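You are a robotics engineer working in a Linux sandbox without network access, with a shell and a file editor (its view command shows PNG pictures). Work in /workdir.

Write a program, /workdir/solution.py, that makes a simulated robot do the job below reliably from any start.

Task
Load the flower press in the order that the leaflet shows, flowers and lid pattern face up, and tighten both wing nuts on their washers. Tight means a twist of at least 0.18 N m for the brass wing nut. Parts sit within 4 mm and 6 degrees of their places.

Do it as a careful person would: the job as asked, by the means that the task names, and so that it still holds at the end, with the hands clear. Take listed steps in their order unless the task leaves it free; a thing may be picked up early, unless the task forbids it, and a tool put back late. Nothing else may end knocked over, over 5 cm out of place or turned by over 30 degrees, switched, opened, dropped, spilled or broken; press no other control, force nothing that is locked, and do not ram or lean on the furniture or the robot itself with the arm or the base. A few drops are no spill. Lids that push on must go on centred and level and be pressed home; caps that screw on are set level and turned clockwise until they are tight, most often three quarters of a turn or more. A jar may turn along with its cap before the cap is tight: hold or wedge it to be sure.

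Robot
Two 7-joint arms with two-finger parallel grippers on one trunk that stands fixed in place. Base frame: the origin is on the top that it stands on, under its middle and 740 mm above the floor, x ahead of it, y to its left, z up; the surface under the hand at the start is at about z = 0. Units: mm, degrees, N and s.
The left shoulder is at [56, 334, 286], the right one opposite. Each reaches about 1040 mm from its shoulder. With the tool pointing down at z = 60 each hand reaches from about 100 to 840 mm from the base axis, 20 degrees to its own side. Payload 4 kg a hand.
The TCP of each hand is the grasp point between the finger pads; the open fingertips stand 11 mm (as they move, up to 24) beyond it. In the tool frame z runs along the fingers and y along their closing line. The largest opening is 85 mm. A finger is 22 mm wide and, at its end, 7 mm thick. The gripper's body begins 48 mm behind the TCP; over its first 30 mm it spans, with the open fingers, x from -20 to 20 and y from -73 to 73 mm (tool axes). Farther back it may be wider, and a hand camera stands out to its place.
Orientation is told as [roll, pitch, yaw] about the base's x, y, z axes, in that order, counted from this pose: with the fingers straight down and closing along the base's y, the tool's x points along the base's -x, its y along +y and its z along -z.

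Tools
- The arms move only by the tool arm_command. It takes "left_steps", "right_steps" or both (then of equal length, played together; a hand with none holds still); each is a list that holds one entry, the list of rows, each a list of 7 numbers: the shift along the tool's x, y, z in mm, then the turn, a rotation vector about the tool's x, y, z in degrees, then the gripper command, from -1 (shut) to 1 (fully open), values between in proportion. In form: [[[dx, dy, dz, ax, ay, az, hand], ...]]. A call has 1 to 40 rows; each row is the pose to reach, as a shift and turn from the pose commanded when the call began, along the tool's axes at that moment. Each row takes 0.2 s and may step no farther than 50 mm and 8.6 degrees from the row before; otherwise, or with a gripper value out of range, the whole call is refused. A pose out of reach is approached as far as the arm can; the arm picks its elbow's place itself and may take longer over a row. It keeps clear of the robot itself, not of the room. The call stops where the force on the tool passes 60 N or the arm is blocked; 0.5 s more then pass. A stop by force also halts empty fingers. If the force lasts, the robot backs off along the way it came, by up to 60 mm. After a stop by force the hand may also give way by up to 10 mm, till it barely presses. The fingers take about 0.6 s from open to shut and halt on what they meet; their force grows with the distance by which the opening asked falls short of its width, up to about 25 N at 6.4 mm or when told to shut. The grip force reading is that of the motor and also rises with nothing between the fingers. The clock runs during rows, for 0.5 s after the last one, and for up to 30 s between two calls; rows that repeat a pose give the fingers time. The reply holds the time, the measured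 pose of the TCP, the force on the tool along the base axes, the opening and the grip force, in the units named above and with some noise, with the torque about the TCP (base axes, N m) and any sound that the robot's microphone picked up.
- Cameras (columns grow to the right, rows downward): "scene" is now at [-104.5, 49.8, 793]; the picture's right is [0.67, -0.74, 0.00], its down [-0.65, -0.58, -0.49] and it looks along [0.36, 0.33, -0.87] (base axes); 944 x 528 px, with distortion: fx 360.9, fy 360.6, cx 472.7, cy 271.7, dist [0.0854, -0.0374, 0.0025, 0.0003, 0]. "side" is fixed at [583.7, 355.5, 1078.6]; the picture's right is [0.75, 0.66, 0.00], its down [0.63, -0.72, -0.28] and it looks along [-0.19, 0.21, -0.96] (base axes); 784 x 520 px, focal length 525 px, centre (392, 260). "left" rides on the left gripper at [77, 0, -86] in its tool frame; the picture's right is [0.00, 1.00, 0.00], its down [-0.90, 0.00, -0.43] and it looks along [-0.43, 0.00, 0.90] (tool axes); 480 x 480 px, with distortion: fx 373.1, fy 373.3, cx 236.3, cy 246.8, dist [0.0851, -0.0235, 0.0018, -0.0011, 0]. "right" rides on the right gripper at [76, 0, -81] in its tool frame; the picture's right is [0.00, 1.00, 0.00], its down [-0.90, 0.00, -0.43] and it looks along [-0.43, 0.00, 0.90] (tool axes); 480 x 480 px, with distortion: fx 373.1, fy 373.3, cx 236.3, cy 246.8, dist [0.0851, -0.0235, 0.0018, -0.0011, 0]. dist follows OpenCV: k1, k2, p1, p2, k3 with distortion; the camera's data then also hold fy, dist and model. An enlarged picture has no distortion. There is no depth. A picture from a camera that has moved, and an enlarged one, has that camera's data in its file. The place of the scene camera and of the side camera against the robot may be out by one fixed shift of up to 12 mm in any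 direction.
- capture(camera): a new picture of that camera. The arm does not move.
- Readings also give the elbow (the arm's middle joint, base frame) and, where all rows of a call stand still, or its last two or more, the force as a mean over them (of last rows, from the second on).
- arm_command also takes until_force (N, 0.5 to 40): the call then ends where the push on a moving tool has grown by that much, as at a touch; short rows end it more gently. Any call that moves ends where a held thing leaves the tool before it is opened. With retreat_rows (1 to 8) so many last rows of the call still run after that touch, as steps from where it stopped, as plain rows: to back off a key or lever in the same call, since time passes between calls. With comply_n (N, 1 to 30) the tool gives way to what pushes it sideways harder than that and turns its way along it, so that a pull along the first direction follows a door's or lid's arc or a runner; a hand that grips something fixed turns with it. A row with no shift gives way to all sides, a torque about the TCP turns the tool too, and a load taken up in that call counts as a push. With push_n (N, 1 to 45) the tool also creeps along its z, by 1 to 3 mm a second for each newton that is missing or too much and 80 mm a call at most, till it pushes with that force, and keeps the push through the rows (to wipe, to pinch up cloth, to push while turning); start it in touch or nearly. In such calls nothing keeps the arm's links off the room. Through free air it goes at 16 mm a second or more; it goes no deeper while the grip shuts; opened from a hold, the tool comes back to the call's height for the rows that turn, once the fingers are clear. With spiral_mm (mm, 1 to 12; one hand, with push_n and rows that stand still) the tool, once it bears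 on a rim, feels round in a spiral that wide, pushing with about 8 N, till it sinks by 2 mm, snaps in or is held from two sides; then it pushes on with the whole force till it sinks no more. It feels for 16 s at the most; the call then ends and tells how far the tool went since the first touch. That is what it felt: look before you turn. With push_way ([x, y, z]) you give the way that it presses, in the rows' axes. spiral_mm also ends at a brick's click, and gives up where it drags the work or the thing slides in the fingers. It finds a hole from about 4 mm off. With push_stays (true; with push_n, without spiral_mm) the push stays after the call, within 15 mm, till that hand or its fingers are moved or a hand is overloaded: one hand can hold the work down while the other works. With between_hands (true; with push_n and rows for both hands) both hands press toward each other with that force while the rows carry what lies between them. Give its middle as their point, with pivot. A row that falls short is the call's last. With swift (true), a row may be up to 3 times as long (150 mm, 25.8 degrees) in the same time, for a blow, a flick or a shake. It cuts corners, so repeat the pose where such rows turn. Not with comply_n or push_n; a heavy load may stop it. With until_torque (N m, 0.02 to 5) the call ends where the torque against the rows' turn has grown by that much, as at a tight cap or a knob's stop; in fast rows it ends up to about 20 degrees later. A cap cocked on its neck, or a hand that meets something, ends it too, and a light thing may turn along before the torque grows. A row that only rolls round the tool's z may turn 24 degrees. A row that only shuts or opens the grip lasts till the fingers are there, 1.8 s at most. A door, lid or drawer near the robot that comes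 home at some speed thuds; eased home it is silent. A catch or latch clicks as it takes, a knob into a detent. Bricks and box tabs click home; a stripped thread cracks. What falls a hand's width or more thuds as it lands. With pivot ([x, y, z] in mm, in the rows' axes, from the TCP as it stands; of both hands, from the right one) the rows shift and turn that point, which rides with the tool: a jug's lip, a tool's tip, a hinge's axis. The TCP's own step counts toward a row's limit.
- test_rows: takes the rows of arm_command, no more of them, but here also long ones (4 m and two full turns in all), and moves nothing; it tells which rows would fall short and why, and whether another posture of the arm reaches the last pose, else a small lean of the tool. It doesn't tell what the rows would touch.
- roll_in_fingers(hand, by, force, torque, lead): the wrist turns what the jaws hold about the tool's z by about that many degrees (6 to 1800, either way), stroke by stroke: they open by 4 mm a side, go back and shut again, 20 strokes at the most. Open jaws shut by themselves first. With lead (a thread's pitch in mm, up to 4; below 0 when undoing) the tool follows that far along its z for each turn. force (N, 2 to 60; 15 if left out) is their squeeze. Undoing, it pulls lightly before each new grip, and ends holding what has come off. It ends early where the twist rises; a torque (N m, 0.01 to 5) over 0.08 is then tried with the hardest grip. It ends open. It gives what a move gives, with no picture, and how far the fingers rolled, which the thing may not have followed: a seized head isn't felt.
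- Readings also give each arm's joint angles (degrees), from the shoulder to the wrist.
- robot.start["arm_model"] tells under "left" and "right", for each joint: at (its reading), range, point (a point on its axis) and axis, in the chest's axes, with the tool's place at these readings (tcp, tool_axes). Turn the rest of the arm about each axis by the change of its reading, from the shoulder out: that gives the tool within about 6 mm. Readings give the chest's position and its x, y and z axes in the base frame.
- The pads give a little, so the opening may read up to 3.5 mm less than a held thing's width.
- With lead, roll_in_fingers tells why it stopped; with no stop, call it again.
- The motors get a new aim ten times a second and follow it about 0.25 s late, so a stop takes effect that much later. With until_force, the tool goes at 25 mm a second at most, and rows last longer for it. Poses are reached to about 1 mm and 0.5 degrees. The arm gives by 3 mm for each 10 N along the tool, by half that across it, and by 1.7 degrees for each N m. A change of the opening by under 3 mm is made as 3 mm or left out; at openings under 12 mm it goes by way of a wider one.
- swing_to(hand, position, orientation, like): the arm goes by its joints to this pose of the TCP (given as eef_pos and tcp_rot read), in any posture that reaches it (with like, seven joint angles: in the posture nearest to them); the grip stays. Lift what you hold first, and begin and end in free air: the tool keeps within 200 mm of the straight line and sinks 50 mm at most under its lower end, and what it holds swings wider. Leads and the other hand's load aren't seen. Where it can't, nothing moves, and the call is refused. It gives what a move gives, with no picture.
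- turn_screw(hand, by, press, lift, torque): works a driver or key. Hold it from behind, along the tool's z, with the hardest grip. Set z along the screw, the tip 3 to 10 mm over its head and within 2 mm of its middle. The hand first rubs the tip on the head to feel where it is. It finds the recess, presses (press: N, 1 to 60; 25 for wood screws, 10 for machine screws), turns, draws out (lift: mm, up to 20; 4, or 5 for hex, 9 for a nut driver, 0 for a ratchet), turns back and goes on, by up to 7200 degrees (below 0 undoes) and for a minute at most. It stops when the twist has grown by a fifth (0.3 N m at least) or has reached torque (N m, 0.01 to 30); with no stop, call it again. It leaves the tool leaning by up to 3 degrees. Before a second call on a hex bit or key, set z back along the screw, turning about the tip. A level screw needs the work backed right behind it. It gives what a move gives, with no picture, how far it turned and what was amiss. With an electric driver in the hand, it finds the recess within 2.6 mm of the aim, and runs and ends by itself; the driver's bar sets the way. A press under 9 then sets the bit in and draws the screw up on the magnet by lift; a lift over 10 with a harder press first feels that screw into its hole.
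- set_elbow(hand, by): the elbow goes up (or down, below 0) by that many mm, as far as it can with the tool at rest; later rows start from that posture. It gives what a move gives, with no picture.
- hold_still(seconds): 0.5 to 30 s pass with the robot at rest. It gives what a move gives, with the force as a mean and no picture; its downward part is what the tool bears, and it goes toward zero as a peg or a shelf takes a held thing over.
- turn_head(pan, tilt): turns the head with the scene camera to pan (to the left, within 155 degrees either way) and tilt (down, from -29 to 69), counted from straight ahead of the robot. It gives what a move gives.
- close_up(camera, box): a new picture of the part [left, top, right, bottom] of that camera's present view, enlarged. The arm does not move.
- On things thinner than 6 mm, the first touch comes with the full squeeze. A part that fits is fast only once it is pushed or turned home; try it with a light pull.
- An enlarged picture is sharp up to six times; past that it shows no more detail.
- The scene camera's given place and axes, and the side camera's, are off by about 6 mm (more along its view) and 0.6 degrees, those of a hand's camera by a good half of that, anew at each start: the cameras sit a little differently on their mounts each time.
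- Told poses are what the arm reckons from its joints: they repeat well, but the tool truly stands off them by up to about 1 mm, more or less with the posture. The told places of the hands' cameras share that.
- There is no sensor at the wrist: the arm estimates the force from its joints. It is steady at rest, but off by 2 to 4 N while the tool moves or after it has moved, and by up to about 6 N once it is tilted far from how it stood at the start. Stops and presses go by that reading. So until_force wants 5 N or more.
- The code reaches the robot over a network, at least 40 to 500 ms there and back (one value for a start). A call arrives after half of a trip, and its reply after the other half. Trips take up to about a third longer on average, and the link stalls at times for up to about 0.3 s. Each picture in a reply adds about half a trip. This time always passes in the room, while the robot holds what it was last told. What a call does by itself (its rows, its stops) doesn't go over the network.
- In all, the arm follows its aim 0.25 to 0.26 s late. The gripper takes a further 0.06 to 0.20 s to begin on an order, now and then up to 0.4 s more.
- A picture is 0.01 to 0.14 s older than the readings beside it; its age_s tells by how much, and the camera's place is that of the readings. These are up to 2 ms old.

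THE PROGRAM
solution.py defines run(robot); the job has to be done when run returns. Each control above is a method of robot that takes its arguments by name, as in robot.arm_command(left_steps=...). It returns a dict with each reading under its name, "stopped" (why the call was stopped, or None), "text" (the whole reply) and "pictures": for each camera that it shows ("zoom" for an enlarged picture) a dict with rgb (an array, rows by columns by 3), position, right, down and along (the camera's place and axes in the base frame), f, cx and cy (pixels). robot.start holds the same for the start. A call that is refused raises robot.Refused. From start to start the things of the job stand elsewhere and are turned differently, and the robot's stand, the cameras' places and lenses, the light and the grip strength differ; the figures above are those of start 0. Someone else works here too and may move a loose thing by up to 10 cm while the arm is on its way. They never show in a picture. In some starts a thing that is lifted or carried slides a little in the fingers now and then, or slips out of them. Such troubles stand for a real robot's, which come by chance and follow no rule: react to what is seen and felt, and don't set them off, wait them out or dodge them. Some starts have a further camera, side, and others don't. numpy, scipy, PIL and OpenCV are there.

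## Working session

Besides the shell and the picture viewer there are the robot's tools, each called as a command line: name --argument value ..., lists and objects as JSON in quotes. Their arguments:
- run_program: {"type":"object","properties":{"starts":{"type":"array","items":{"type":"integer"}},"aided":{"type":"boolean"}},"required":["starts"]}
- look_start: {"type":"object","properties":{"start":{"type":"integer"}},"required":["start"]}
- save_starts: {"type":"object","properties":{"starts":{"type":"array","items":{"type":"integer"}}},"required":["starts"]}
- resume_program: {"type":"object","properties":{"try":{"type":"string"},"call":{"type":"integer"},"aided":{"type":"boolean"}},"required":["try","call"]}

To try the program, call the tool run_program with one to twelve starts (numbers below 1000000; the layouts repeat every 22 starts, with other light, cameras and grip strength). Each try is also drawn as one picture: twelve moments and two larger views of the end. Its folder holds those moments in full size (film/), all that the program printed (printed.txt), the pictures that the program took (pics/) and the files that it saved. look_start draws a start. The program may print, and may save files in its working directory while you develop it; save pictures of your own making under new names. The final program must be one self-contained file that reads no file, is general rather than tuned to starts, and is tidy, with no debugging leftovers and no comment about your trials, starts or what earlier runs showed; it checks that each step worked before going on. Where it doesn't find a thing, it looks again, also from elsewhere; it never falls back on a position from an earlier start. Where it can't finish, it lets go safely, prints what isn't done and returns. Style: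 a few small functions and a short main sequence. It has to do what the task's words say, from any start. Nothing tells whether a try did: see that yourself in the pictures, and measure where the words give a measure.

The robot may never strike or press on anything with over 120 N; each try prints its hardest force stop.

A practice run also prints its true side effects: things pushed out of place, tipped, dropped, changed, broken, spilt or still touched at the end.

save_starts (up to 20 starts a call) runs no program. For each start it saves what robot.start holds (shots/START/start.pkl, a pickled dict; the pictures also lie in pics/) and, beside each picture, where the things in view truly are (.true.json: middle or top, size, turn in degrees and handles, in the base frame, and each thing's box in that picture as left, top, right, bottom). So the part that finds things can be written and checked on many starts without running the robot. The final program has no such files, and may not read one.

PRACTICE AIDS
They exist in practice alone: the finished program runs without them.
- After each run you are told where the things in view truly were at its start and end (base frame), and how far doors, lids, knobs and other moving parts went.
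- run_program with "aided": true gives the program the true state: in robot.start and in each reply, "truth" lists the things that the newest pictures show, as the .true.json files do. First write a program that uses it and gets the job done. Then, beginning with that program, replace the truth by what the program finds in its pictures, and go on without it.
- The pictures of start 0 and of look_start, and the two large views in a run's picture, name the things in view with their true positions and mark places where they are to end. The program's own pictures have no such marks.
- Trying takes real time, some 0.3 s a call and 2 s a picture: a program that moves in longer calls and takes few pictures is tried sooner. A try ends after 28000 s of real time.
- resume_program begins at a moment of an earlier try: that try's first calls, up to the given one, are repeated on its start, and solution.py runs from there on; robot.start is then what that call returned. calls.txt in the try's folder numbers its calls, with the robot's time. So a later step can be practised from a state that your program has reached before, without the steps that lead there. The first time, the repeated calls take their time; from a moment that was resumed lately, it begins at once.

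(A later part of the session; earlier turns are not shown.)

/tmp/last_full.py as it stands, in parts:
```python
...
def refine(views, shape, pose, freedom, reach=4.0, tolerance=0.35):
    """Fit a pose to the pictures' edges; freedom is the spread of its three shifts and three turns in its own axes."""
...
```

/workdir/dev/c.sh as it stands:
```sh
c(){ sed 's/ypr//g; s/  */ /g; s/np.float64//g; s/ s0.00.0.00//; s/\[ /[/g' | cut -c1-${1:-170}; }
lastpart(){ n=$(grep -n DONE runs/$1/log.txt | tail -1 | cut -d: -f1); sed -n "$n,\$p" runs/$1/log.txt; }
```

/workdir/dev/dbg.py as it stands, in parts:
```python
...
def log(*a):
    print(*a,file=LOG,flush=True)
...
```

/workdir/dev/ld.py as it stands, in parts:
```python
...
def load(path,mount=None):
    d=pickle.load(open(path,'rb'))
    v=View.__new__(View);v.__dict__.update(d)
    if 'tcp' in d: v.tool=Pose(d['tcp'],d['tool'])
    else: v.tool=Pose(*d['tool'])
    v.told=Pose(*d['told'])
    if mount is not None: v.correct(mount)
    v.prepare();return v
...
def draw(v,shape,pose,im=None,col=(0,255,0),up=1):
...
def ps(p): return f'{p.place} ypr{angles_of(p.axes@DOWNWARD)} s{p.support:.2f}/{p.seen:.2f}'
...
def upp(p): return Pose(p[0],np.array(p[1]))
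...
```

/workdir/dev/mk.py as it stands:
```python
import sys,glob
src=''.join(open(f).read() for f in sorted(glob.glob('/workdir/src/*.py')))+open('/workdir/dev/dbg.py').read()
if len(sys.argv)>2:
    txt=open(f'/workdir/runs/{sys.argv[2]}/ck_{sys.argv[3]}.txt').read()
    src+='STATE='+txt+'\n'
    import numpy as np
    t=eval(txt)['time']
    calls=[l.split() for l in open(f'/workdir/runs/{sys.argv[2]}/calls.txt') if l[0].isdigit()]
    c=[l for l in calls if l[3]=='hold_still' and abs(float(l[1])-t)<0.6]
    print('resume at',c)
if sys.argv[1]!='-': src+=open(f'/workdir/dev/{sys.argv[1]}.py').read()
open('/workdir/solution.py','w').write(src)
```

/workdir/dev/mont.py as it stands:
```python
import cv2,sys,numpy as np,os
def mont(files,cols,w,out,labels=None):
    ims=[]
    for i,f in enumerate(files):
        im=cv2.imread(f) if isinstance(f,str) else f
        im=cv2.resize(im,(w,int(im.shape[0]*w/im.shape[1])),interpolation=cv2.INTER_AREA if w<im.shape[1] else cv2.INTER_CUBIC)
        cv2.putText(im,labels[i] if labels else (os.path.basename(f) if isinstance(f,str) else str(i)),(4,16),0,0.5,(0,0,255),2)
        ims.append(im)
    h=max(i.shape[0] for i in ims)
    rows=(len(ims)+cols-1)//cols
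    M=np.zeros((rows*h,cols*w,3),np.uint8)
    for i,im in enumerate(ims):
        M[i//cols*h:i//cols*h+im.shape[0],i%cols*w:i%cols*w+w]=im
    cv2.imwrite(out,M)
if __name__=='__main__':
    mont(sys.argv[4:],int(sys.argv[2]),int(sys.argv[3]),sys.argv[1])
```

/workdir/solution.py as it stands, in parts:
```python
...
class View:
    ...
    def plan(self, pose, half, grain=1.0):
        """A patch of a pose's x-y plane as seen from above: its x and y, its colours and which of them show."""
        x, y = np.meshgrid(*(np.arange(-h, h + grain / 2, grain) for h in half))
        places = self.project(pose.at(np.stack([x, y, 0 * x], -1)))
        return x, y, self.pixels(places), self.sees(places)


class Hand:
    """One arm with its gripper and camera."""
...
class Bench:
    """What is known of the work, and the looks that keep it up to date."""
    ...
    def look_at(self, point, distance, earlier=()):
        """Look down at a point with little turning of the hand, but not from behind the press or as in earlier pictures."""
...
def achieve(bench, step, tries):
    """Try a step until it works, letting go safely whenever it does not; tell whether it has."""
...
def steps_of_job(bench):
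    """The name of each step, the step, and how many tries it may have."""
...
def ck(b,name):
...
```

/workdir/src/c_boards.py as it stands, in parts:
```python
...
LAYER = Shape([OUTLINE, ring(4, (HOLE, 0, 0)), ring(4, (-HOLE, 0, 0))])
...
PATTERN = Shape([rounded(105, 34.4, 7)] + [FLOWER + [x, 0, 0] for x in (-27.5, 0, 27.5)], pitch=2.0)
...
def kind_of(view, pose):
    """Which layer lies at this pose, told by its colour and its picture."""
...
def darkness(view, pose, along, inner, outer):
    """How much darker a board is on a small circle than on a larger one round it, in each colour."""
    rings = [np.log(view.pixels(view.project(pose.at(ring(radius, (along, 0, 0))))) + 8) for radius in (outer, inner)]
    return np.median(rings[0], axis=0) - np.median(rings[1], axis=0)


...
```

View /workdir/runs/044_start125/film.png

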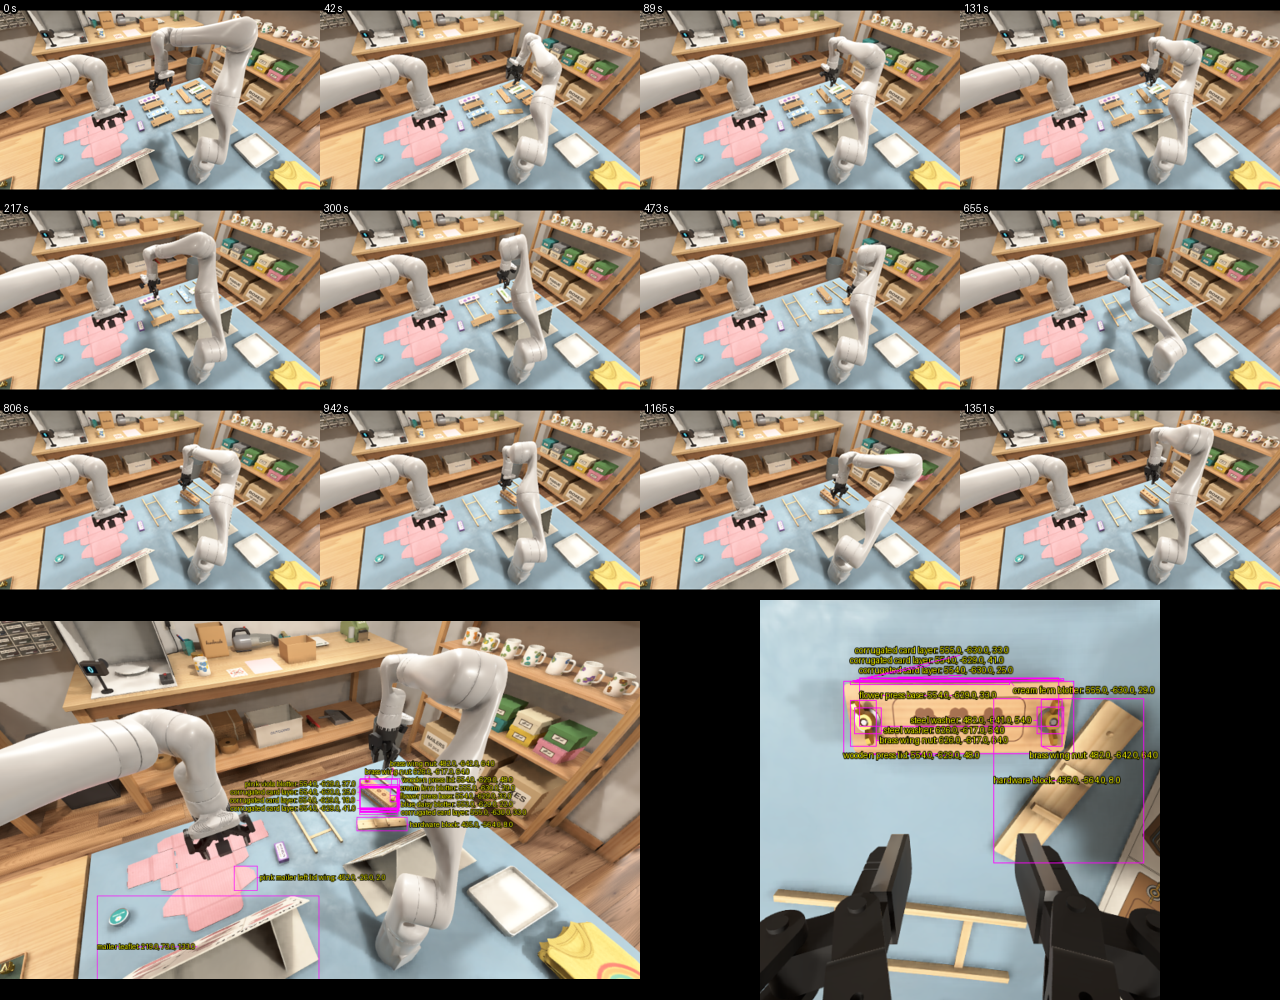

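```bash
cd /workdir; cat > dev/final.py <<'E'
"""Build the final solution.py: src/*.py without the logging statements."""
import ast,glob,builtins,sys
src=''.join(open(f).read() for f in sorted(glob.glob('/workdir/src/*.py')))
def dbg(n):
    if isinstance(n,ast.Expr) and isinstance(n.value,ast.Call) and isinstance(n.value.func,ast.Name): return n.value.func.id in('log','say','save','ck')
    return isinstance(n,ast.If) and not n.orelse and all(map(dbg,n.body))
drop=set()
for n in ast.walk(ast.parse(src)):
    if isinstance(n,ast.stmt) and dbg(n): drop|=set(range(n.lineno,n.end_lineno+1))
out=''.join(l for k,l in enumerate(src.splitlines(True),1) if k not in drop)
tree=ast.parse(out)
stored={n.id for n in ast.walk(tree) if isinstance(n,ast.Name) and isinstance(n.ctx,ast.Store)}|{n.arg for n in ast.walk(tree) if isinstance(n,ast.arg)}
stored|={n.name for n in ast.walk(tree) if isinstance(n,(ast.FunctionDef,ast.ClassDef,ast.ExceptHandler))}|{(a.asname or a.name) for n in ast.walk(tree) if isinstance(n,(ast.Import,ast.ImportFrom)) for a in n.names}
loaded={n.id for n in ast.walk(tree) if isinstance(n,ast.Name) and isinstance(n.ctx,ast.Load)}; attrs={n.attr for n in ast.walk(tree) if isinstance(n,ast.Attribute) and isinstance(n.ctx,ast.Load)}
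print('undefined',loaded-stored-set(dir(builtins)),'unused',stored-loaded-attrs-{None,'_','run'})
for f in ast.walk(tree):
    if isinstance(f,ast.FunctionDef):
        s={n.id for n in ast.walk(f) if isinstance(n,ast.Name) and isinstance(n.ctx,ast.Store)}|{a.arg for a in f.args.args}
        u=s-{n.id for n in ast.walk(f) if isinstance(n,ast.Name) and isinstance(n.ctx,ast.Load)}-{'_','self'}
        if u: print('unused in',f.name,u)
print('unused attrs',{n.attr for n in ast.walk(tree) if isinstance(n,ast.Attribute) and isinstance(n.ctx,ast.Store)}-attrs)
print(len(out.splitlines()),'lines, longest',max(map(len,out.splitlines())),'over 130:',sum(len(l)>130 for l in out.splitlines()))
open(sys.argv[1] if len(sys.argv)>1 else '/workdir/solution.py','w').write(out)
E
python dev/final.py; python -c "import solution"; cat runs/04[34]_*/log.txt | grep TROUBLE | sed 's/ [0-9.]* \(None\|stopped.*\)$//' | sort | uniq -c
```

```text
undefined set() unused {'__init__', '__add__', '__matmul__'}
unused attrs set()
1537 lines, longest 141 over 130: 19
      1 TROUBLE not all that is needed can be seen
      2 TROUBLE the card layer does not lie on a rack
      3 TROUBLE the card layer is not where it was
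      1 TROUBLE the daisy layer does not lie on a rack
      1 TROUBLE the fern layer does not lie on a rack
      2 TROUBLE the fingers closed on nothing
      1 TROUBLE the layer caught on a bolt
      1 TROUBLE the lid layer is not where it was
      1 TROUBLE the nut is not where it was
     18 TROUBLE the part has slipped out of the fingers
     11 TROUBLE the press is not where it was
      1 TROUBLE the viola layer does not lie on a rack
```

```bash
cd /workdir; python - <<'E'
import glob,re,collections
n=collections.Counter()
for f in sorted(glob.glob('runs/04[34]_*/log.txt')):
    k=0
    for l in open(f):
        if l.startswith('DONE'): k+=1
        if l.startswith('TROUBLE the part has sl'): n['layer' if k<9 else 'washer' if k<11 else 'nut']+=1
print(n)
E
sed -n '/^SEED/,$p' dev/x9.py; sed -n '1,22p' dev/x9.py | diff - <(sed -n '1,22p' dev/x11.py)
```

```text
Counter({'layer': 17, 'nut': 1})
SEED=0

def run(robot):
    robot=Inj(robot)
    side = 'left' if robot.start['pictures']['scene']['along'][1] > 0 else 'right'
    bench = robot.bench = Bench(Hand(robot, side))
    steps = steps_of_job(bench)
    while steps:
        n=steps[0][0]; R=robot.rng
        robot.count=None
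        if 'washer' in n: robot.count=int(R.integers(2,8))
        elif 'set on' in n: robot.count=int(R.integers(2,12)) if R.random()<0.7 else int(R.integers(12,50))
        elif 'layer' in n and R.random()<0.35: robot.count=int(R.integers(2,30))
        if not achieve(bench, *steps[0][1:]): break
        log('DONE', steps[0][0], bench.hand.reply['time'])
        steps.pop(0)
        ck(bench, f'left{len(steps)}')
    robot.count=None
    bench.look_at(bench.press.place,380)
```

```bash
cd /workdir; cat > dev/x12.py <<'E'
import zlib
class Inj:
    """dev only: lets the held thing fall 2-10 s after a chosen grip"""
    def __init__(s,robot):
        s.r=robot; s.plan=[]; s.due=None; s.was=False; s.rng=np.random.default_rng(zlib.crc32(robot.start['pictures']['scene']['rgb'].tobytes())+SEED)
    def __getattr__(s,k): return getattr(s.r,k)
    def arm_command(s,**kw):
        key=[k for k in kw if k.endswith('_steps')][0]; rows=kw[key][0]; side=key.split('_')[0]
        holds=bool(s.bench.holds()); now=s.bench.hand.reply['time']
        if holds and not s.was: s.due=now+s.rng.uniform(1.5,10) if s.plan and s.plan.pop(0) else None
        s.was=holds
        if holds and s.due and len(rows)>1 and 'until_force' not in kw and now+1+0.2*len(rows)>s.due:
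            k=int(np.clip((s.due-now-1)/0.2,0,len(rows)-2)); s.due=None; g=rows[0][6]; op=min((s.bench.hand.gap+22)/42.5-1,1)
            hold=[[0]*6+[op]]*2 if k==0 else [r[:6]+[op] for r in rows[k:k+2]]
            s.r.arm_command(**{key:[rows[:k]+hold]})
            s.r.hold_still(seconds=0.5)
            rep=dict(s.r.arm_command(**{key:[[[0,0,0,0,0,0,g]]]}))
            rep['stopped']='injected: the held thing left the tool'
            log('INJECT',k,rep[side+'_eef_pos'])
            return rep
        return s.r.arm_command(**kw)
SEED=5

def run(robot):
    robot=Inj(robot)
    side = 'left' if robot.start['pictures']['scene']['along'][1] > 0 else 'right'
    bench = robot.bench = Bench(Hand(robot, side))
    steps = steps_of_job(bench)
    while steps:
        n=steps[0][0]; R=robot.rng
        robot.plan=[1] if 'washer' in n else [0]*int(R.integers(0,3))+[1] if 'set on' in n else []
        if n=='tighten the second wing nut': break
        if achieve(bench, *steps[0][1:]): log('DONE', steps[0][0], bench.hand.reply['time'])
        else:
            log('FAILED', n); print('FAILED',n)
            if 'washer' not in n: break
        steps.pop(0)
        ck(bench, f'left{len(steps)}')
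    bench.look_at(bench.press.place,380)
E
cp solution.py old/final_run044.py; python dev/mk.py x12; python -c "import ast;ast.parse(open('solution.py').read())"
```

```text
(no output)
```

run_program --starts '[0,3,4,6,9,10,13,18]'

```text
start 0: the program ran to its end; ended at 1027 s after 749 calls; force stops 0; side effects: none; picture: runs/045_start0/film.png
truly, at the start (base frame, mm): flower press base middle [422.0, 599.0, 33.0], turned 111.0 degrees; corrugated card layer middle [643.0, 649.0, 14.0], turned -176.0 degrees; blue daisy blotter middle [179.0, 503.0, 14.0], turned 175.0 degrees; corrugated card layer middle [185.0, 586.0, 14.0], turned 175.0 degrees; cream fern blotter middle [648.0, 566.0, 14.0], turned -176.0 degrees; corrugated card layer middle [653.0, 483.0, 14.0], turned -176.0 degrees; pink viola blotter middle [192.0, 669.0, 14.0], turned 175.0 degrees; corrugated card layer middle [172.0, 421.0, 14.0], turned 175.0 degrees; wooden press lid middle [658.0, 400.0, 17.0], turned -176.0 degrees; steel washer middle [457.0, 402.0, 16.0], turned 170.0 degrees; steel washer middle [408.0, 411.0, 16.0], turned 170.0 degrees; brass wing nut middle [350.0, 379.0, 6.0], turned -67.0 degrees; brass wing nut middle [342.0, 650.0, 6.0], turned 93.0 degrees; flower press leaflet middle [451.0, 209.0, 133.0], turned 173.0 degrees; ribbed drying rack middle [182.0, 545.0, 6.0], turned 175.0 degrees; white tray middle [580.0, -35.0, 12.0], turned 0.0 degrees
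truly, at the end (base frame, mm): flower press base middle [424.0, 599.0, 33.0], turned 110.0 degrees; corrugated card layer middle [423.0, 600.0, 25.0], turned -70.0 degrees; blue daisy blotter middle [424.0, 600.0, 22.0], turned -70.0 degrees; corrugated card layer middle [423.0, 600.0, 41.0], turned -69.0 degrees; cream fern blotter middle [423.0, 599.0, 29.0], turned -70.0 degrees; corrugated card layer middle [424.0, 600.0, 18.0], turned -70.0 degrees; pink viola blotter middle [424.0, 599.0, 37.0], turned -70.0 degrees; corrugated card layer middle [423.0, 600.0, 33.0], turned -70.0 degrees; wooden press lid middle [424.0, 600.0, 48.0], turned -70.0 degrees; steel washer middle [399.0, 668.0, 54.0], turned 166.0 degrees; steel washer middle [449.0, 531.0, 54.0], turned 168.0 degrees; brass wing nut middle [399.0, 668.0, 70.0], turned -90.0 degrees; brass wing nut middle [448.0, 531.0, 64.0], turned -154.0 degrees; flower press leaflet middle [451.0, 209.0, 133.0], turned 173.0 degrees; hardware block middle [433.0, 409.0, 8.0], turned 169.0 degrees; ribbed drying rack middle [182.0, 545.0, 6.0], turned 175.0 degrees
truly, parts that move: pink mailer left inner wall turns from 90 (shut) to 0 (open) degrees: 0 at the start, 0 to 0 on the way, 0 at the end; pink mailer left wall top turns from 90 (shut) to 0 (open) degrees: 0 at the start, 0 to 0 on the way, 0 at the end
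Trying again: the part has slipped out of the fingers.
Trying again: the part has slipped out of the fingers.
A wing nut is tight at 0.39 N m.
Trying again: the part has slipped out of the fingers.

start 3: the program ran to its end; ended at 1113 s after 705 calls; force stops 0; side effects: none; picture: runs/045_start3/film.png
truly, at the start (base frame, mm): flower press base middle [432.0, 474.0, 33.0], turned -175.0 degrees; corrugated card layer middle [641.0, 669.0, 14.0], turned -175.0 degrees; blue daisy blotter middle [173.0, 494.0, 14.0], turned -179.0 degrees; corrugated card layer middle [171.0, 577.0, 14.0], turned -179.0 degrees; cream fern blotter middle [648.0, 586.0, 14.0], turned -175.0 degrees; corrugated card layer middle [655.0, 503.0, 14.0], turned -175.0 degrees; pink viola blotter middle [170.0, 660.0, 14.0], turned -179.0 degrees; corrugated card layer middle [175.0, 411.0, 14.0], turned -179.0 degrees; wooden press lid middle [662.0, 421.0, 17.0], turned -175.0 degrees; steel washer middle [445.0, 402.0, 16.0], turned -180.0 degrees; steel washer middle [395.0, 402.0, 16.0], turned -180.0 degrees; brass wing nut middle [339.0, 628.0, 6.0], turned 121.0 degrees; brass wing nut middle [406.0, 374.0, 8.0], turned -178.0 degrees; flower press leaflet middle [484.0, 226.0, 133.0], turned 175.0 degrees; pressing block middle [290.0, -200.0, 18.0], turned 20.0 degrees; white tray middle [580.0, -35.0, 12.0], turned 0.0 degrees
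truly, at the end (base frame, mm): flower press base middle [433.0, 473.0, 33.0], turned -176.0 degrees; corrugated card layer middle [434.0, 473.0, 25.0], turned -176.0 degrees; blue daisy blotter middle [434.0, 473.0, 22.0], turned -176.0 degrees; corrugated card layer middle [433.0, 473.0, 33.0], turned -176.0 degrees; cream fern blotter middle [434.0, 473.0, 29.0], turned -176.0 degrees; corrugated card layer middle [433.0, 473.0, 18.0], turned -176.0 degrees; pink viola blotter middle [434.0, 473.0, 37.0], turned 4.0 degrees; corrugated card layer middle [434.0, 473.0, 41.0], turned -176.0 degrees; wooden press lid middle [434.0, 474.0, 48.0], turned -176.0 degrees; steel washer middle [506.0, 478.0, 54.0], turned -179.0 degrees; steel washer middle [361.0, 468.0, 54.0], turned -177.0 degrees; brass wing nut middle [360.0, 468.0, 64.0], turned -140.0 degrees; brass wing nut middle [506.0, 479.0, 70.0], turned -90.0 degrees; hardware block middle [420.0, 403.0, 8.0], turned 180.0 degrees; flower press leaflet middle [484.0, 226.0, 133.0], turned 175.0 degrees; pressing block middle [290.0, -200.0, 18.0], turned 20.0 degrees
truly, parts that move: pink mailer left inner wall turns from 90 (shut) to 0 (open) degrees: 0 at the start, 0 to 0 on the way, 0 at the end; pink mailer left wall top turns from 90 (shut) to 0 (open) degrees: 0 at the start, 0 to 0 on the way, 0 at the end
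Trying again: the part has slipped out of the fingers.
Trying again: the part has slipped out of the fingers.
Trying again: the part has slipped out of the fingers.
A wing nut is tight at 0.39 N m.
Trying again: the part has slipped out of the fingers.

start 4: the program ran to its end; ended at 1149 s after 775 calls; force stops 0; side effects: none; picture: runs/045_start4/film.png
truly, at the start (base frame, mm): flower press base middle [413.0, 488.0, 33.0], turned 177.0 degrees; corrugated card layer middle [611.0, 670.0, 14.0], turned -175.0 degrees; blue daisy blotter middle [195.0, 494.0, 14.0], turned -180.0 degrees; corrugated card layer middle [195.0, 577.0, 14.0], turned -180.0 degrees; cream fern blotter middle [619.0, 588.0, 14.0], turned -175.0 degrees; corrugated card layer middle [626.0, 505.0, 14.0], turned -175.0 degrees; pink viola blotter middle [194.0, 660.0, 14.0], turned -180.0 degrees; corrugated card layer middle [195.0, 411.0, 14.0], turned -180.0 degrees; wooden press lid middle [634.0, 422.0, 17.0], turned -175.0 degrees; steel washer middle [443.0, 415.0, 16.0], turned 179.0 degrees; steel washer middle [393.0, 416.0, 16.0], turned 179.0 degrees; brass wing nut middle [383.0, 628.0, 6.0], turned -39.0 degrees; brass wing nut middle [449.0, 575.0, 6.0], turned 103.0 degrees; ribbed drying rack middle [623.0, 546.0, 6.0], turned -175.0 degrees; flower press leaflet middle [367.0, 256.0, 133.0], turned -180.0 degrees; hardware block middle [418.0, 415.0, 8.0], turned 179.0 degrees
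truly, at the end (base frame, mm): flower press base middle [412.0, 489.0, 33.0], turned 175.0 degrees; corrugated card layer middle [412.0, 489.0, 33.0], turned 175.0 degrees; blue daisy blotter middle [412.0, 489.0, 22.0], turned 176.0 degrees; corrugated card layer middle [413.0, 489.0, 25.0], turned 175.0 degrees; cream fern blotter middle [413.0, 489.0, 29.0], turned 175.0 degrees; corrugated card layer middle [413.0, 488.0, 18.0], turned 175.0 degrees; pink viola blotter middle [412.0, 489.0, 37.0], turned 175.0 degrees; corrugated card layer middle [412.0, 489.0, 41.0], turned 175.0 degrees; wooden press lid middle [413.0, 489.0, 48.0], turned 175.0 degrees; steel washer middle [485.0, 484.0, 54.0], turned -97.0 degrees; steel washer middle [340.0, 495.0, 54.0], turned 167.0 degrees; brass wing nut middle [340.0, 495.0, 70.0], turned -90.0 degrees; brass wing nut middle [485.0, 483.0, 64.0], turned 27.0 degrees; hardware block middle [421.0, 409.0, 8.0], turned 179.0 degrees; flower press leaflet middle [367.0, 256.0, 133.0], turned -180.0 degrees; white tray middle [580.0, -35.0, 12.0], turned 0.0 degrees
truly, parts that move: pink mailer left inner wall turns from 90 (shut) to 0 (open) degrees: 0 at the start, 0 to 0 on the way, 0 at the end; pink mailer left wall top turns from 90 (shut) to 0 (open) degrees: 0 at the start, 0 to 0 on the way, 0 at the end
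Trying again: the part has slipped out of the fingers.
Trying again: the arm does not get there.
Trying again: the arm does not get there.
Trying again: the part has slipped out of the fingers.
Trying again: the part has slipped out of the fingers.
A wing nut is tight at 0.42 N m.
Trying again: the part has slipped out of the fingers.

start 6: the program ran to its end; ended at 1064 s after 697 calls; force stops 0; side effects: none; picture: runs/045_start6/film.png
truly, at the start (base frame, mm): flower press base middle [407.0, 576.0, 33.0], turned 26.0 degrees; corrugated card layer middle [655.0, 653.0, 14.0], turned 178.0 degrees; blue daisy blotter middle [197.0, 476.0, 14.0], turned -176.0 degrees; corrugated card layer middle [191.0, 559.0, 14.0], turned -176.0 degrees; cream fern blotter middle [652.0, 571.0, 14.0], turned 178.0 degrees; corrugated card layer middle [649.0, 488.0, 14.0], turned 178.0 degrees; pink viola blotter middle [185.0, 642.0, 14.0], turned -176.0 degrees; corrugated card layer middle [203.0, 393.0, 14.0], turned -176.0 degrees; wooden press lid middle [646.0, 405.0, 17.0], turned 178.0 degrees; steel washer middle [442.0, 373.0, 16.0], turned -178.0 degrees; steel washer middle [392.0, 372.0, 16.0], turned -178.0 degrees; brass wing nut middle [346.0, 681.0, 6.0], turned 143.0 degrees; brass wing nut middle [408.0, 471.0, 6.0], turned -153.0 degrees; flower press leaflet middle [355.0, 213.0, 133.0], turned -177.0 degrees; white tray middle [580.0, -35.0, 12.0], turned 0.0 degrees; pressing block middle [290.0, -200.0, 18.0], turned 20.0 degrees
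truly, at the end (base frame, mm): flower press base middle [407.0, 576.0, 33.0], turned 24.0 degrees; corrugated card layer middle [407.0, 576.0, 25.0], turned -156.0 degrees; blue daisy blotter middle [408.0, 575.0, 22.0], turned -156.0 degrees; corrugated card layer middle [408.0, 576.0, 33.0], turned -156.0 degrees; cream fern blotter middle [407.0, 576.0, 29.0], turned -156.0 degrees; corrugated card layer middle [407.0, 575.0, 18.0], turned -155.0 degrees; pink viola blotter middle [408.0, 576.0, 37.0], turned 24.0 degrees; corrugated card layer middle [408.0, 575.0, 41.0], turned -156.0 degrees; wooden press lid middle [408.0, 576.0, 48.0], turned -156.0 degrees; steel washer middle [473.0, 607.0, 54.0], turned 177.0 degrees; steel washer middle [341.0, 546.0, 54.0], turned 179.0 degrees; brass wing nut middle [474.0, 606.0, 70.0], turned -91.0 degrees; brass wing nut middle [341.0, 546.0, 64.0], turned -151.0 degrees; flower press leaflet middle [355.0, 213.0, 133.0], turned -177.0 degrees; ribbed drying rack middle [194.0, 518.0, 6.0], turned -176.0 degrees; white tray middle [580.0, -35.0, 12.0], turned 0.0 degrees
truly, parts that move: pink mailer left inner wall turns from 90 (shut) to 0 (open) degrees: 0 at the start, 0 to 0 on the way, 0 at the end; pink mailer left wall top turns from 90 (shut) to 0 (open) degrees: 0 at the start, 0 to 0 on the way, 0 at the end
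Trying again: the part has slipped out of the fingers.
Trying again: the part has slipped out of the fingers.
Trying again: the part has slipped out of the fingers.
A wing nut is tight at 0.38 N m.
Trying again: the part has slipped out of the fingers.

start 9: the program ran to its end; ended at 1045 s after 673 calls; force stops 0; side effects: none; picture: runs/045_start9/film.png
truly, at the start (base frame, mm): flower press base middle [585.0, -569.0, 33.0], turned 52.0 degrees; corrugated card layer middle [709.0, -804.0, 14.0], turned 92.0 degrees; blue daisy blotter middle [536.0, -344.0, 14.0], turned 89.0 degrees; corrugated card layer middle [619.0, -345.0, 14.0], turned 89.0 degrees; cream fern blotter middle [626.0, -807.0, 14.0], turned 92.0 degrees; corrugated card layer middle [543.0, -810.0, 14.0], turned 92.0 degrees; pink viola blotter middle [702.0, -346.0, 14.0], turned 89.0 degrees; corrugated card layer middle [453.0, -342.0, 14.0], turned 89.0 degrees; wooden press lid middle [460.0, -813.0, 17.0], turned 92.0 degrees; steel washer middle [452.0, -597.0, 16.0], turned 95.0 degrees; steel washer middle [447.0, -547.0, 16.0], turned 95.0 degrees; brass wing nut middle [456.0, -644.0, 17.0], turned 95.0 degrees; brass wing nut middle [762.0, -382.0, 6.0], turned 18.0 degrees; pink mailer left lid wing middle [452.0, -26.0, 2.0], turned to 0.0 degrees (shut 90.0, open 0.0); pink mailer left back ear middle [536.0, -33.0, 2.0], turned to 0.0 degrees (shut 90.0, open 0.0); pink mailer lid middle [452.0, 80.0, 2.0], turned to -0.0 degrees (shut 90.0, open 0.0)
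truly, at the end (base frame, mm): flower press base middle [583.0, -569.0, 33.0], turned 52.0 degrees; corrugated card layer middle [583.0, -570.0, 41.0], turned -128.0 degrees; blue daisy blotter middle [583.0, -570.0, 22.0], turned 53.0 degrees; corrugated card layer middle [583.0, -569.0, 18.0], turned 52.0 degrees; cream fern blotter middle [583.0, -569.0, 29.0], turned 53.0 degrees; corrugated card layer middle [583.0, -570.0, 33.0], turned 52.0 degrees; pink viola blotter middle [583.0, -570.0, 37.0], turned 53.0 degrees; corrugated card layer middle [584.0, -570.0, 25.0], turned -127.0 degrees; wooden press lid middle [584.0, -570.0, 48.0], turned -128.0 degrees; steel washer middle [539.0, -627.0, 54.0], turned 95.0 degrees; steel washer middle [627.0, -511.0, 54.0], turned 96.0 degrees; brass wing nut middle [539.0, -627.0, 64.0], turned -81.0 degrees; brass wing nut middle [627.0, -511.0, 70.0], turned -176.0 degrees; pink mailer left lid wing middle [452.0, -26.0, 2.0], turned to 0.0 degrees (shut 90.0, open 0.0); pink mailer left back ear middle [536.0, -33.0, 2.0], turned to 0.0 degrees (shut 90.0, open 0.0); pink mailer lid middle [452.0, 80.0, 2.0], turned to -0.0 degrees (shut 90.0, open 0.0)
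truly, parts that move: pink mailer left lid wing turns from 90 (shut) to 0 (open) degrees: 0 at the start, 0 to 0 on the way, 0 at the end; pink mailer left back ear turns from 90 (shut) to 0 (open) degrees: 0 at the start, 0 to 0 on the way, 0 at the end; pink mailer lid turns from 90 (shut) to 0 (open) degrees: -0 at the start, -0 to -0 on the way, -0 at the end; pink mailer left inner wall turns from 90 (shut) to 0 (open) degrees: 0 at the start, 0 to 0 on the way, 0 at the end
Trying again: the part has slipped out of the fingers.
Trying again: the part has slipped out of the fingers.
A wing nut is tight at 0.41 N m.

start 10: the program ran to its end; ended at 1154 s after 682 calls; force stops 0; side effects: none; picture: runs/045_start10/film.png
truly, at the start (base frame, mm): flower press base middle [415.0, 494.0, 33.0], turned 169.0 degrees; corrugated card layer middle [631.0, 671.0, 14.0], turned -176.0 degrees; blue daisy blotter middle [187.0, 509.0, 14.0], turned -174.0 degrees; corrugated card layer middle [178.0, 591.0, 14.0], turned -174.0 degrees; cream fern blotter middle [637.0, 588.0, 14.0], turned -176.0 degrees; corrugated card layer middle [643.0, 505.0, 14.0], turned -176.0 degrees; pink viola blotter middle [169.0, 674.0, 14.0], turned -174.0 degrees; corrugated card layer middle [196.0, 426.0, 14.0], turned -174.0 degrees; wooden press lid middle [649.0, 422.0, 17.0], turned -176.0 degrees; steel washer middle [430.0, 399.0, 16.0], turned -176.0 degrees; steel washer middle [380.0, 395.0, 16.0], turned -176.0 degrees; brass wing nut middle [423.0, 641.0, 6.0], turned 143.0 degrees; brass wing nut middle [399.0, 569.0, 6.0], turned 12.0 degrees; flower press leaflet middle [424.0, 227.0, 133.0], turned -175.0 degrees; hardware block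 middle [405.0, 397.0, 8.0], turned -176.0 degrees; ribbed drying rack middle [640.0, 547.0, 6.0], turned -176.0 degrees
truly, at the end (base frame, mm): flower press base middle [415.0, 494.0, 33.0], turned 168.0 degrees; corrugated card layer middle [414.0, 495.0, 25.0], turned -12.0 degrees; blue daisy blotter middle [415.0, 494.0, 22.0], turned 168.0 degrees; corrugated card layer middle [415.0, 495.0, 33.0], turned 168.0 degrees; cream fern blotter middle [414.0, 494.0, 29.0], turned -12.0 degrees; corrugated card layer middle [415.0, 494.0, 18.0], turned 169.0 degrees; pink viola blotter middle [415.0, 495.0, 37.0], turned -12.0 degrees; corrugated card layer middle [414.0, 495.0, 41.0], turned 168.0 degrees; wooden press lid middle [415.0, 495.0, 48.0], turned 168.0 degrees; steel washer middle [486.0, 481.0, 54.0], turned 173.0 degrees; steel washer middle [343.0, 509.0, 54.0], turned -175.0 degrees; brass wing nut middle [344.0, 509.0, 70.0], turned -84.0 degrees; brass wing nut middle [487.0, 480.0, 64.0], turned -139.0 degrees; flower press leaflet middle [424.0, 227.0, 133.0], turned -175.0 degrees; hardware block middle [405.0, 397.0, 8.0], turned -176.0 degrees; white tray middle [580.0, -35.0, 12.0], turned 0.0 degrees
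truly, parts that move: pink mailer left inner wall turns from 90 (shut) to 0 (open) degrees: 0 at the start, 0 to 0 on the way, 0 at the end
Trying again: the daisy layer is not where it was.
Trying again: the viola layer is not where it was.
Trying again: the lid layer is not where it was.
Trying again: the part has slipped out of the fingers.
Trying again: the part has slipped out of the fingers.
Trying again: the part has slipped out of the fingers.
A wing nut is tight at 0.40 N m.
Trying again: the part has slipped out of the fingers.

start 13: the program ran to its end; ended at 1020 s after 727 calls; force stops 0; side effects: none; picture: runs/045_start13/film.png
truly, at the start (base frame, mm): flower press base middle [403.0, 606.0, 33.0], turned 44.0 degrees; corrugated card layer middle [632.0, 664.0, 14.0], turned -174.0 degrees; blue daisy blotter middle [173.0, 513.0, 14.0], turned -177.0 degrees; corrugated card layer middle [168.0, 595.0, 14.0], turned -177.0 degrees; cream fern blotter middle [641.0, 582.0, 14.0], turned -174.0 degrees; corrugated card layer middle [649.0, 499.0, 14.0], turned -174.0 degrees; pink viola blotter middle [163.0, 678.0, 14.0], turned -177.0 degrees; corrugated card layer middle [178.0, 430.0, 14.0], turned -177.0 degrees; wooden press lid middle [657.0, 416.0, 17.0], turned -174.0 degrees; steel washer middle [466.0, 397.0, 16.0], turned -176.0 degrees; steel washer middle [416.0, 394.0, 16.0], turned -176.0 degrees; brass wing nut middle [475.0, 491.0, 6.0], turned -55.0 degrees; brass wing nut middle [517.0, 559.0, 6.0], turned 90.0 degrees; flower press leaflet middle [401.0, 232.0, 133.0], turned -178.0 degrees; pink mailer left front ear middle [-117.0, 654.0, 2.0], turned to -0.0 degrees (shut 90.0, open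 0.0); white tray middle [580.0, -35.0, 12.0], turned 0.0 degrees
truly, at the end (base frame, mm): flower press base middle [402.0, 606.0, 33.0], turned 43.0 degrees; corrugated card layer middle [401.0, 606.0, 25.0], turned -137.0 degrees; blue daisy blotter middle [402.0, 607.0, 22.0], turned -138.0 degrees; corrugated card layer middle [401.0, 605.0, 33.0], turned -138.0 degrees; cream fern blotter middle [402.0, 606.0, 29.0], turned -138.0 degrees; corrugated card layer middle [402.0, 606.0, 18.0], turned -137.0 degrees; pink viola blotter middle [402.0, 606.0, 37.0], turned 43.0 degrees; corrugated card layer middle [402.0, 606.0, 41.0], turned -137.0 degrees; wooden press lid middle [402.0, 606.0, 48.0], turned -138.0 degrees; steel washer middle [456.0, 655.0, 54.0], turned 73.0 degrees; steel washer middle [349.0, 556.0, 54.0], turned -176.0 degrees; brass wing nut middle [456.0, 656.0, 70.0], turned -90.0 degrees; brass wing nut middle [349.0, 556.0, 64.0], turned 40.0 degrees; flower press leaflet middle [401.0, 232.0, 133.0], turned -178.0 degrees; hardware block middle [441.0, 395.0, 8.0], turned -176.0 degrees; ribbed drying rack middle [645.0, 541.0, 6.0], turned -174.0 degrees
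truly, parts that move: pink mailer left front ear turns from 90 (shut) to 0 (open) degrees: -0 at the start, -0 to -0 on the way, -0 at the end; pink mailer left inner wall turns from 90 (shut) to 0 (open) degrees: 0 at the start, 0 to 0 on the way, 0 at the end; pink mailer left wall top turns from 90 (shut) to 0 (open) degrees: 0 at the start, 0 to 0 on the way, 0 at the end
Trying again: the lid layer is not where it was.
Trying again: the part has slipped out of the fingers.
Trying again: the part has slipped out of the fingers.
Trying again: the part has slipped out of the fingers.
A wing nut is tight at 0.40 N m.
Trying again: the part has slipped out of the fingers.

start 18: the program ran to its end; ended at 1183 s after 862 calls; force stops 0; side effects: none; picture: runs/045_start18/film.png
truly, at the start (base frame, mm): flower press base middle [420.0, 508.0, 33.0], turned 180.0 degrees; corrugated card layer middle [633.0, 672.0, 14.0], turned -175.0 degrees; blue daisy blotter middle [215.0, 493.0, 14.0], turned 179.0 degrees; corrugated card layer middle [216.0, 576.0, 14.0], turned 179.0 degrees; cream fern blotter middle [639.0, 590.0, 14.0], turned -175.0 degrees; corrugated card layer middle [646.0, 507.0, 14.0], turned -175.0 degrees; pink viola blotter middle [218.0, 659.0, 14.0], turned 179.0 degrees; corrugated card layer middle [213.0, 410.0, 14.0], turned 179.0 degrees; wooden press lid middle [653.0, 424.0, 17.0], turned -175.0 degrees; steel washer middle [454.0, 379.0, 16.0], turned 178.0 degrees; steel washer middle [404.0, 381.0, 16.0], turned 178.0 degrees; brass wing nut middle [473.0, 447.0, 6.0], turned 149.0 degrees; brass wing nut middle [471.0, 595.0, 6.0], turned -68.0 degrees; flower press leaflet middle [457.0, 209.0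, 133.0], turned 173.0 degrees; ribbed drying rack middle [643.0, 548.0, 6.0], turned -175.0 degrees; hardware block middle [429.0, 380.0, 8.0], turned 178.0 degrees
truly, at the end (base frame, mm): flower press base middle [437.0, 523.0, 33.0], turned -171.0 degrees; corrugated card layer middle [437.0, 522.0, 25.0], turned -171.0 degrees; blue daisy blotter middle [436.0, 522.0, 22.0], turned -170.0 degrees; corrugated card layer middle [437.0, 522.0, 33.0], turned 9.0 degrees; cream fern blotter middle [437.0, 522.0, 29.0], turned -171.0 degrees; corrugated card layer middle [438.0, 523.0, 18.0], turned -171.0 degrees; pink viola blotter middle [437.0, 522.0, 37.0], turned 9.0 degrees; corrugated card layer middle [437.0, 522.0, 41.0], turned -171.0 degrees; wooden press lid middle [437.0, 522.0, 48.0], turned -170.0 degrees; steel washer middle [509.0, 534.0, 54.0], turned 132.0 degrees; steel washer middle [365.0, 511.0, 54.0], turned -108.0 degrees; brass wing nut middle [509.0, 535.0, 70.0], turned -96.0 degrees; brass wing nut middle [365.0, 511.0, 64.0], turned -146.0 degrees; flower press leaflet middle [457.0, 209.0, 133.0], turned 173.0 degrees; hardware block middle [429.0, 380.0, 8.0], turned 178.0 degrees; white tray middle [580.0, -35.0, 12.0], turned 0.0 degrees
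truly, parts that move: pink mailer left inner wall turns from 90 (shut) to 0 (open) degrees: 0 at the start, 0 to 0 on the way, 0 at the end
Trying again: the part has slipped out of the fingers.
Trying again: the part has slipped out of the fingers.
Trying again: the part has slipped out of the fingers.
Trying again: the part has slipped out of the fingers.
A wing nut is tight at 0.45 N m.
Trying again: the part has slipped out of the fingers.
```

```bash
cd /workdir; cp old/final_run044.py solution.py; . dev/c.sh; grep -B4 "does not get there" runs/045_start4/log.txt | c 110; grep -A2 "^room" runs/045_*/log.txt | c 100; grep -h -B1 -A3 "layer is not where" runs/045_start1[03]/log.txt runs/044_start36/log.txt | grep "^layer" | c 90; ls runs/045_start1[03]/*layerbad* runs/04[34]_*/*layerbad* | tr '\n' ' '
```

```text
part? [464.54 415.03 8. ] [464.76 414.36 8. ] [0. 0. 0.] s1.00/1.00
deck [417.73 416.55 8. ] [-1.17 0. 0. ] s0.98/1.00
part? [464.76 414.36 8. ] [464.65 414.48 8. ] [0. 0. 0.] s0.85/1.00
washer [464.4 413.76 8. ] [0. 0. 0.] s0.90/1.00 grip -34 -15 61 on deck [46.72 -1.83 0. ]
TROUBLE the arm does not get there 460.8 None
--
part? [464.87 413.99 8. ] [464.83 413.69 8. ] [0. 0. 0.] s1.00/1.00
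deck [417.59 416.24 8. ] [-1.17 0. 0. ] s0.99/1.00
part? [464.83 413.69 8. ] [464.56 414.08 8. ] [0. 0. 0.] s0.84/1.00
washer [464.44 413.49 8. ] [0. 0. 0.] s0.89/1.00 grip -48 -15 61 on deck [46.9 -1.79 0. ]
TROUBLE the arm does not get there 490.5 None
runs/045_start18/log.txt:room [17.5 30.31 0. ] 38 15 46
runs/045_start18/log.txt-522s on bolt [491.8 506.6 80.5] [-0.1 0. -0.2] err [0.38 -0.35 0.05] gap 5.
runs/045_start18/log.txt-524s dragged [508.8 536.5 80.3] [-0.1 0.1 -0.2] err [-0.23 -0.69 -0.15] gap
layer daisy [187.43 508.94 15.61] [6.21 -0.1 0.16] s1.00/1.00 daisy (-18, 180, 0)
layer viola [169.78 674.19 15.66] [6.23 -0.08 0.02] s1.00/1.00 viola (0, 180, 0)
layer lid [648.74 422.34 22.44] [4.21 -0.17 0.03] s1.00/1.00 lid (0, 180, 0)
layer lid [657.36 416.46 22.67] [5.81 -0.47 -0.13] s0.93/1.00 lid (0, 180, 0)
layer card [618.33 486.43 17.14] [0.75 -0.17 -0.06] s0.97/1.00 card (0, 180, 0)
runs/043_start25/v001_layerbad.pkl runs/043_start25/v011_layerbad.pkl runs/043_start29/v008_layerbad.pkl runs/044_start36/v003_layerbad.pkl runs/045_start10/v001_layerbad.pkl runs/045_start10/v002_layerbad.pkl runs/045_start10/v003_layerbad.pkl runs/045_start13/v001_layerbad.pkl 
```

```bash
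cd /workdir; . dev/c.sh; cat > dev/t68.py <<'E'
exec(open('dev/ld.py').read())
ims=[]
for f in sorted(glob.glob('runs/04[345]_*/*layerbad*')):
    v=load(f); g=upp(v.guess); p=refine([v], LAYER, g, (8, 8, 6, 0, 0, 4), 9); p=refine([v], LAYER, p, (2, 2, 3, 2, 2, 1), 2, 0.5)
    print(f[5:21],ps(g)[:-11],'->',ps(p)); ims.append(draw(v,LAYER,p,draw(v,LAYER,g,None,(0,0,255))))
mont(ims,4,330,'view/a.png')
E
python dev/t68.py | c 130; grep -c "out of reach" runs/045_start4/calls.txt; grep -A12 "490.5 None" runs/045_start4/log.txt | grep "^washer\|grip" | c 130
```

```text
043_start25/v001 [646.45 498.42 19.11] [5.14 0.51 -0.61] -> [646.58 502.48 17.41] [5.04 0.42 0.35] s0.74/1.00
043_start25/v011 [652.81 417.08 27.68] [5.16 0.08 0.54] -> [651.86 419.1 23.1 ] [5.04 -0.02 5.14] s0.71/1.00
043_start29/v008 [525.16 554.25 50.07] [10.87 19.65 0.01] -> [524.31 553.38 48.75] [10.79 18.71 0.26] s0.98/1.00
044_start36/v003 [610.73 484.92 16.55] [0.67 -1.08 1.09] -> [611.31 486.46 16.98] [0.74 -0.22 0.88] s0.79/1.00
045_start10/v001 [190.47 499.73 16.88] [6.17 -0.37 -0.9 ] -> [189.22 504.01 18.28] [2.52 -1.1 2.64] s0.36/1.00
045_start10/v002 [172.55 664.66 16.15] [6.12 -0.51 1.1 ] -> [169.73 668.39 12.01] [10.19 -2.44 5.84] s0.36/1.00
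045_start10/v003 [651.36 413.48 26.64] [4.04 -0.09 -0.4 ] -> [649.54 413.27 21.33] [4.06 0.46 0.53] s0.61/1.00
045_start13/v001 [655.26 421.43 29.18] [5.72 0.04 0.74] -> [655.4 419.52 44.07] [5.72 0.8 -2.28] s0.66/1.00
0
washer [464.6 413.92 8. ] [0. 0. 0.] s1.00/1.00 grip -56 -150 32 on deck [47.02 -1.28 0. ]
522s at grip [462.8 413.7 33.6] [-151. 32.2 0.1] err [-0.31 0.82 0.62] gap 32.0 F [-0.8 2.1 0.1] T [-0.1 -0.18 -0.04] q [-20 43 -2
526s gripped [462.9 412.9 34.4] [-151.3 32. 0.2] err [-0.21 0.02 1.42] gap 19.0 F [-0.2 0.9 0.5] T [0.05 -0.24 0. ] q [-20 43 -26 
```

View /workdir/view/a.png

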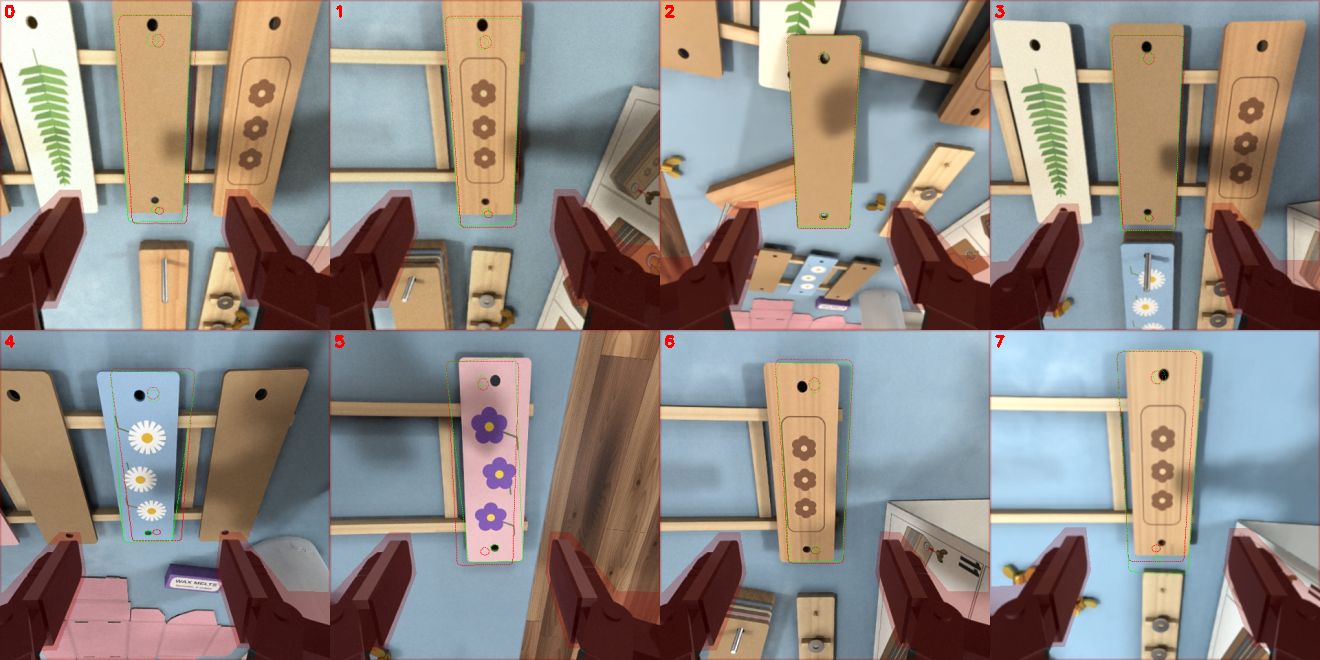

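```bash
cd /workdir; . dev/c.sh; cat > dev/t69.py <<'E'
exec(open('dev/ld.py').read())
def feats(view,pose):
    x, y, colours, shows = view.plan(pose, (86, 24)); logs = np.log(colours + 8)
    border, middle = shows & ((np.abs(y) > 21) | (np.abs(x) > 80)), shows & (np.abs(x) < 50) & (np.abs(y) < 12)
    ground = np.median(logs[border], axis=0); red, green, blue = (logs[middle] - ground).T
    ink = np.median([darkness(view, pose, along, 6, 13.5) for along in (-27, 0, 27)])
    return np.round([np.percentile(blue - green, 80),np.percentile(green - (red + blue) / 2, 80),ground[2] - ground[0],ink,refine([view], PATTERN, pose, (1, 1, 0, 0, 0, 0.5), 2, 0.8).support],2)
if __name__=='__main__':
    v=load('runs/043_start29/v008_layerbad.pkl'); g=upp(v.guess); p=refine([v], LAYER, g, (2, 2, 3, 2, 2, 1), 2, 0.5)
    print(kind_of(v,p),feats(v,p))
E
python dev/t69.py; grep -B1 "card layer is not where" runs/043_start29/log.txt | c 100; cat runs/04[345]_*/log.txt | grep "^ON?" | awk '{print ($2==$3), $4}' | sort | uniq -c
```

```text
card [-0.    0.   -0.53  0.    0.06]
layer card [524.31 553.38 48.75] [10.79 18.71 0.26] s0.98/1.00 card (0, 180, 0)
TROUBLE the card layer is not where it was 178.3 None
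    254 1 False
```

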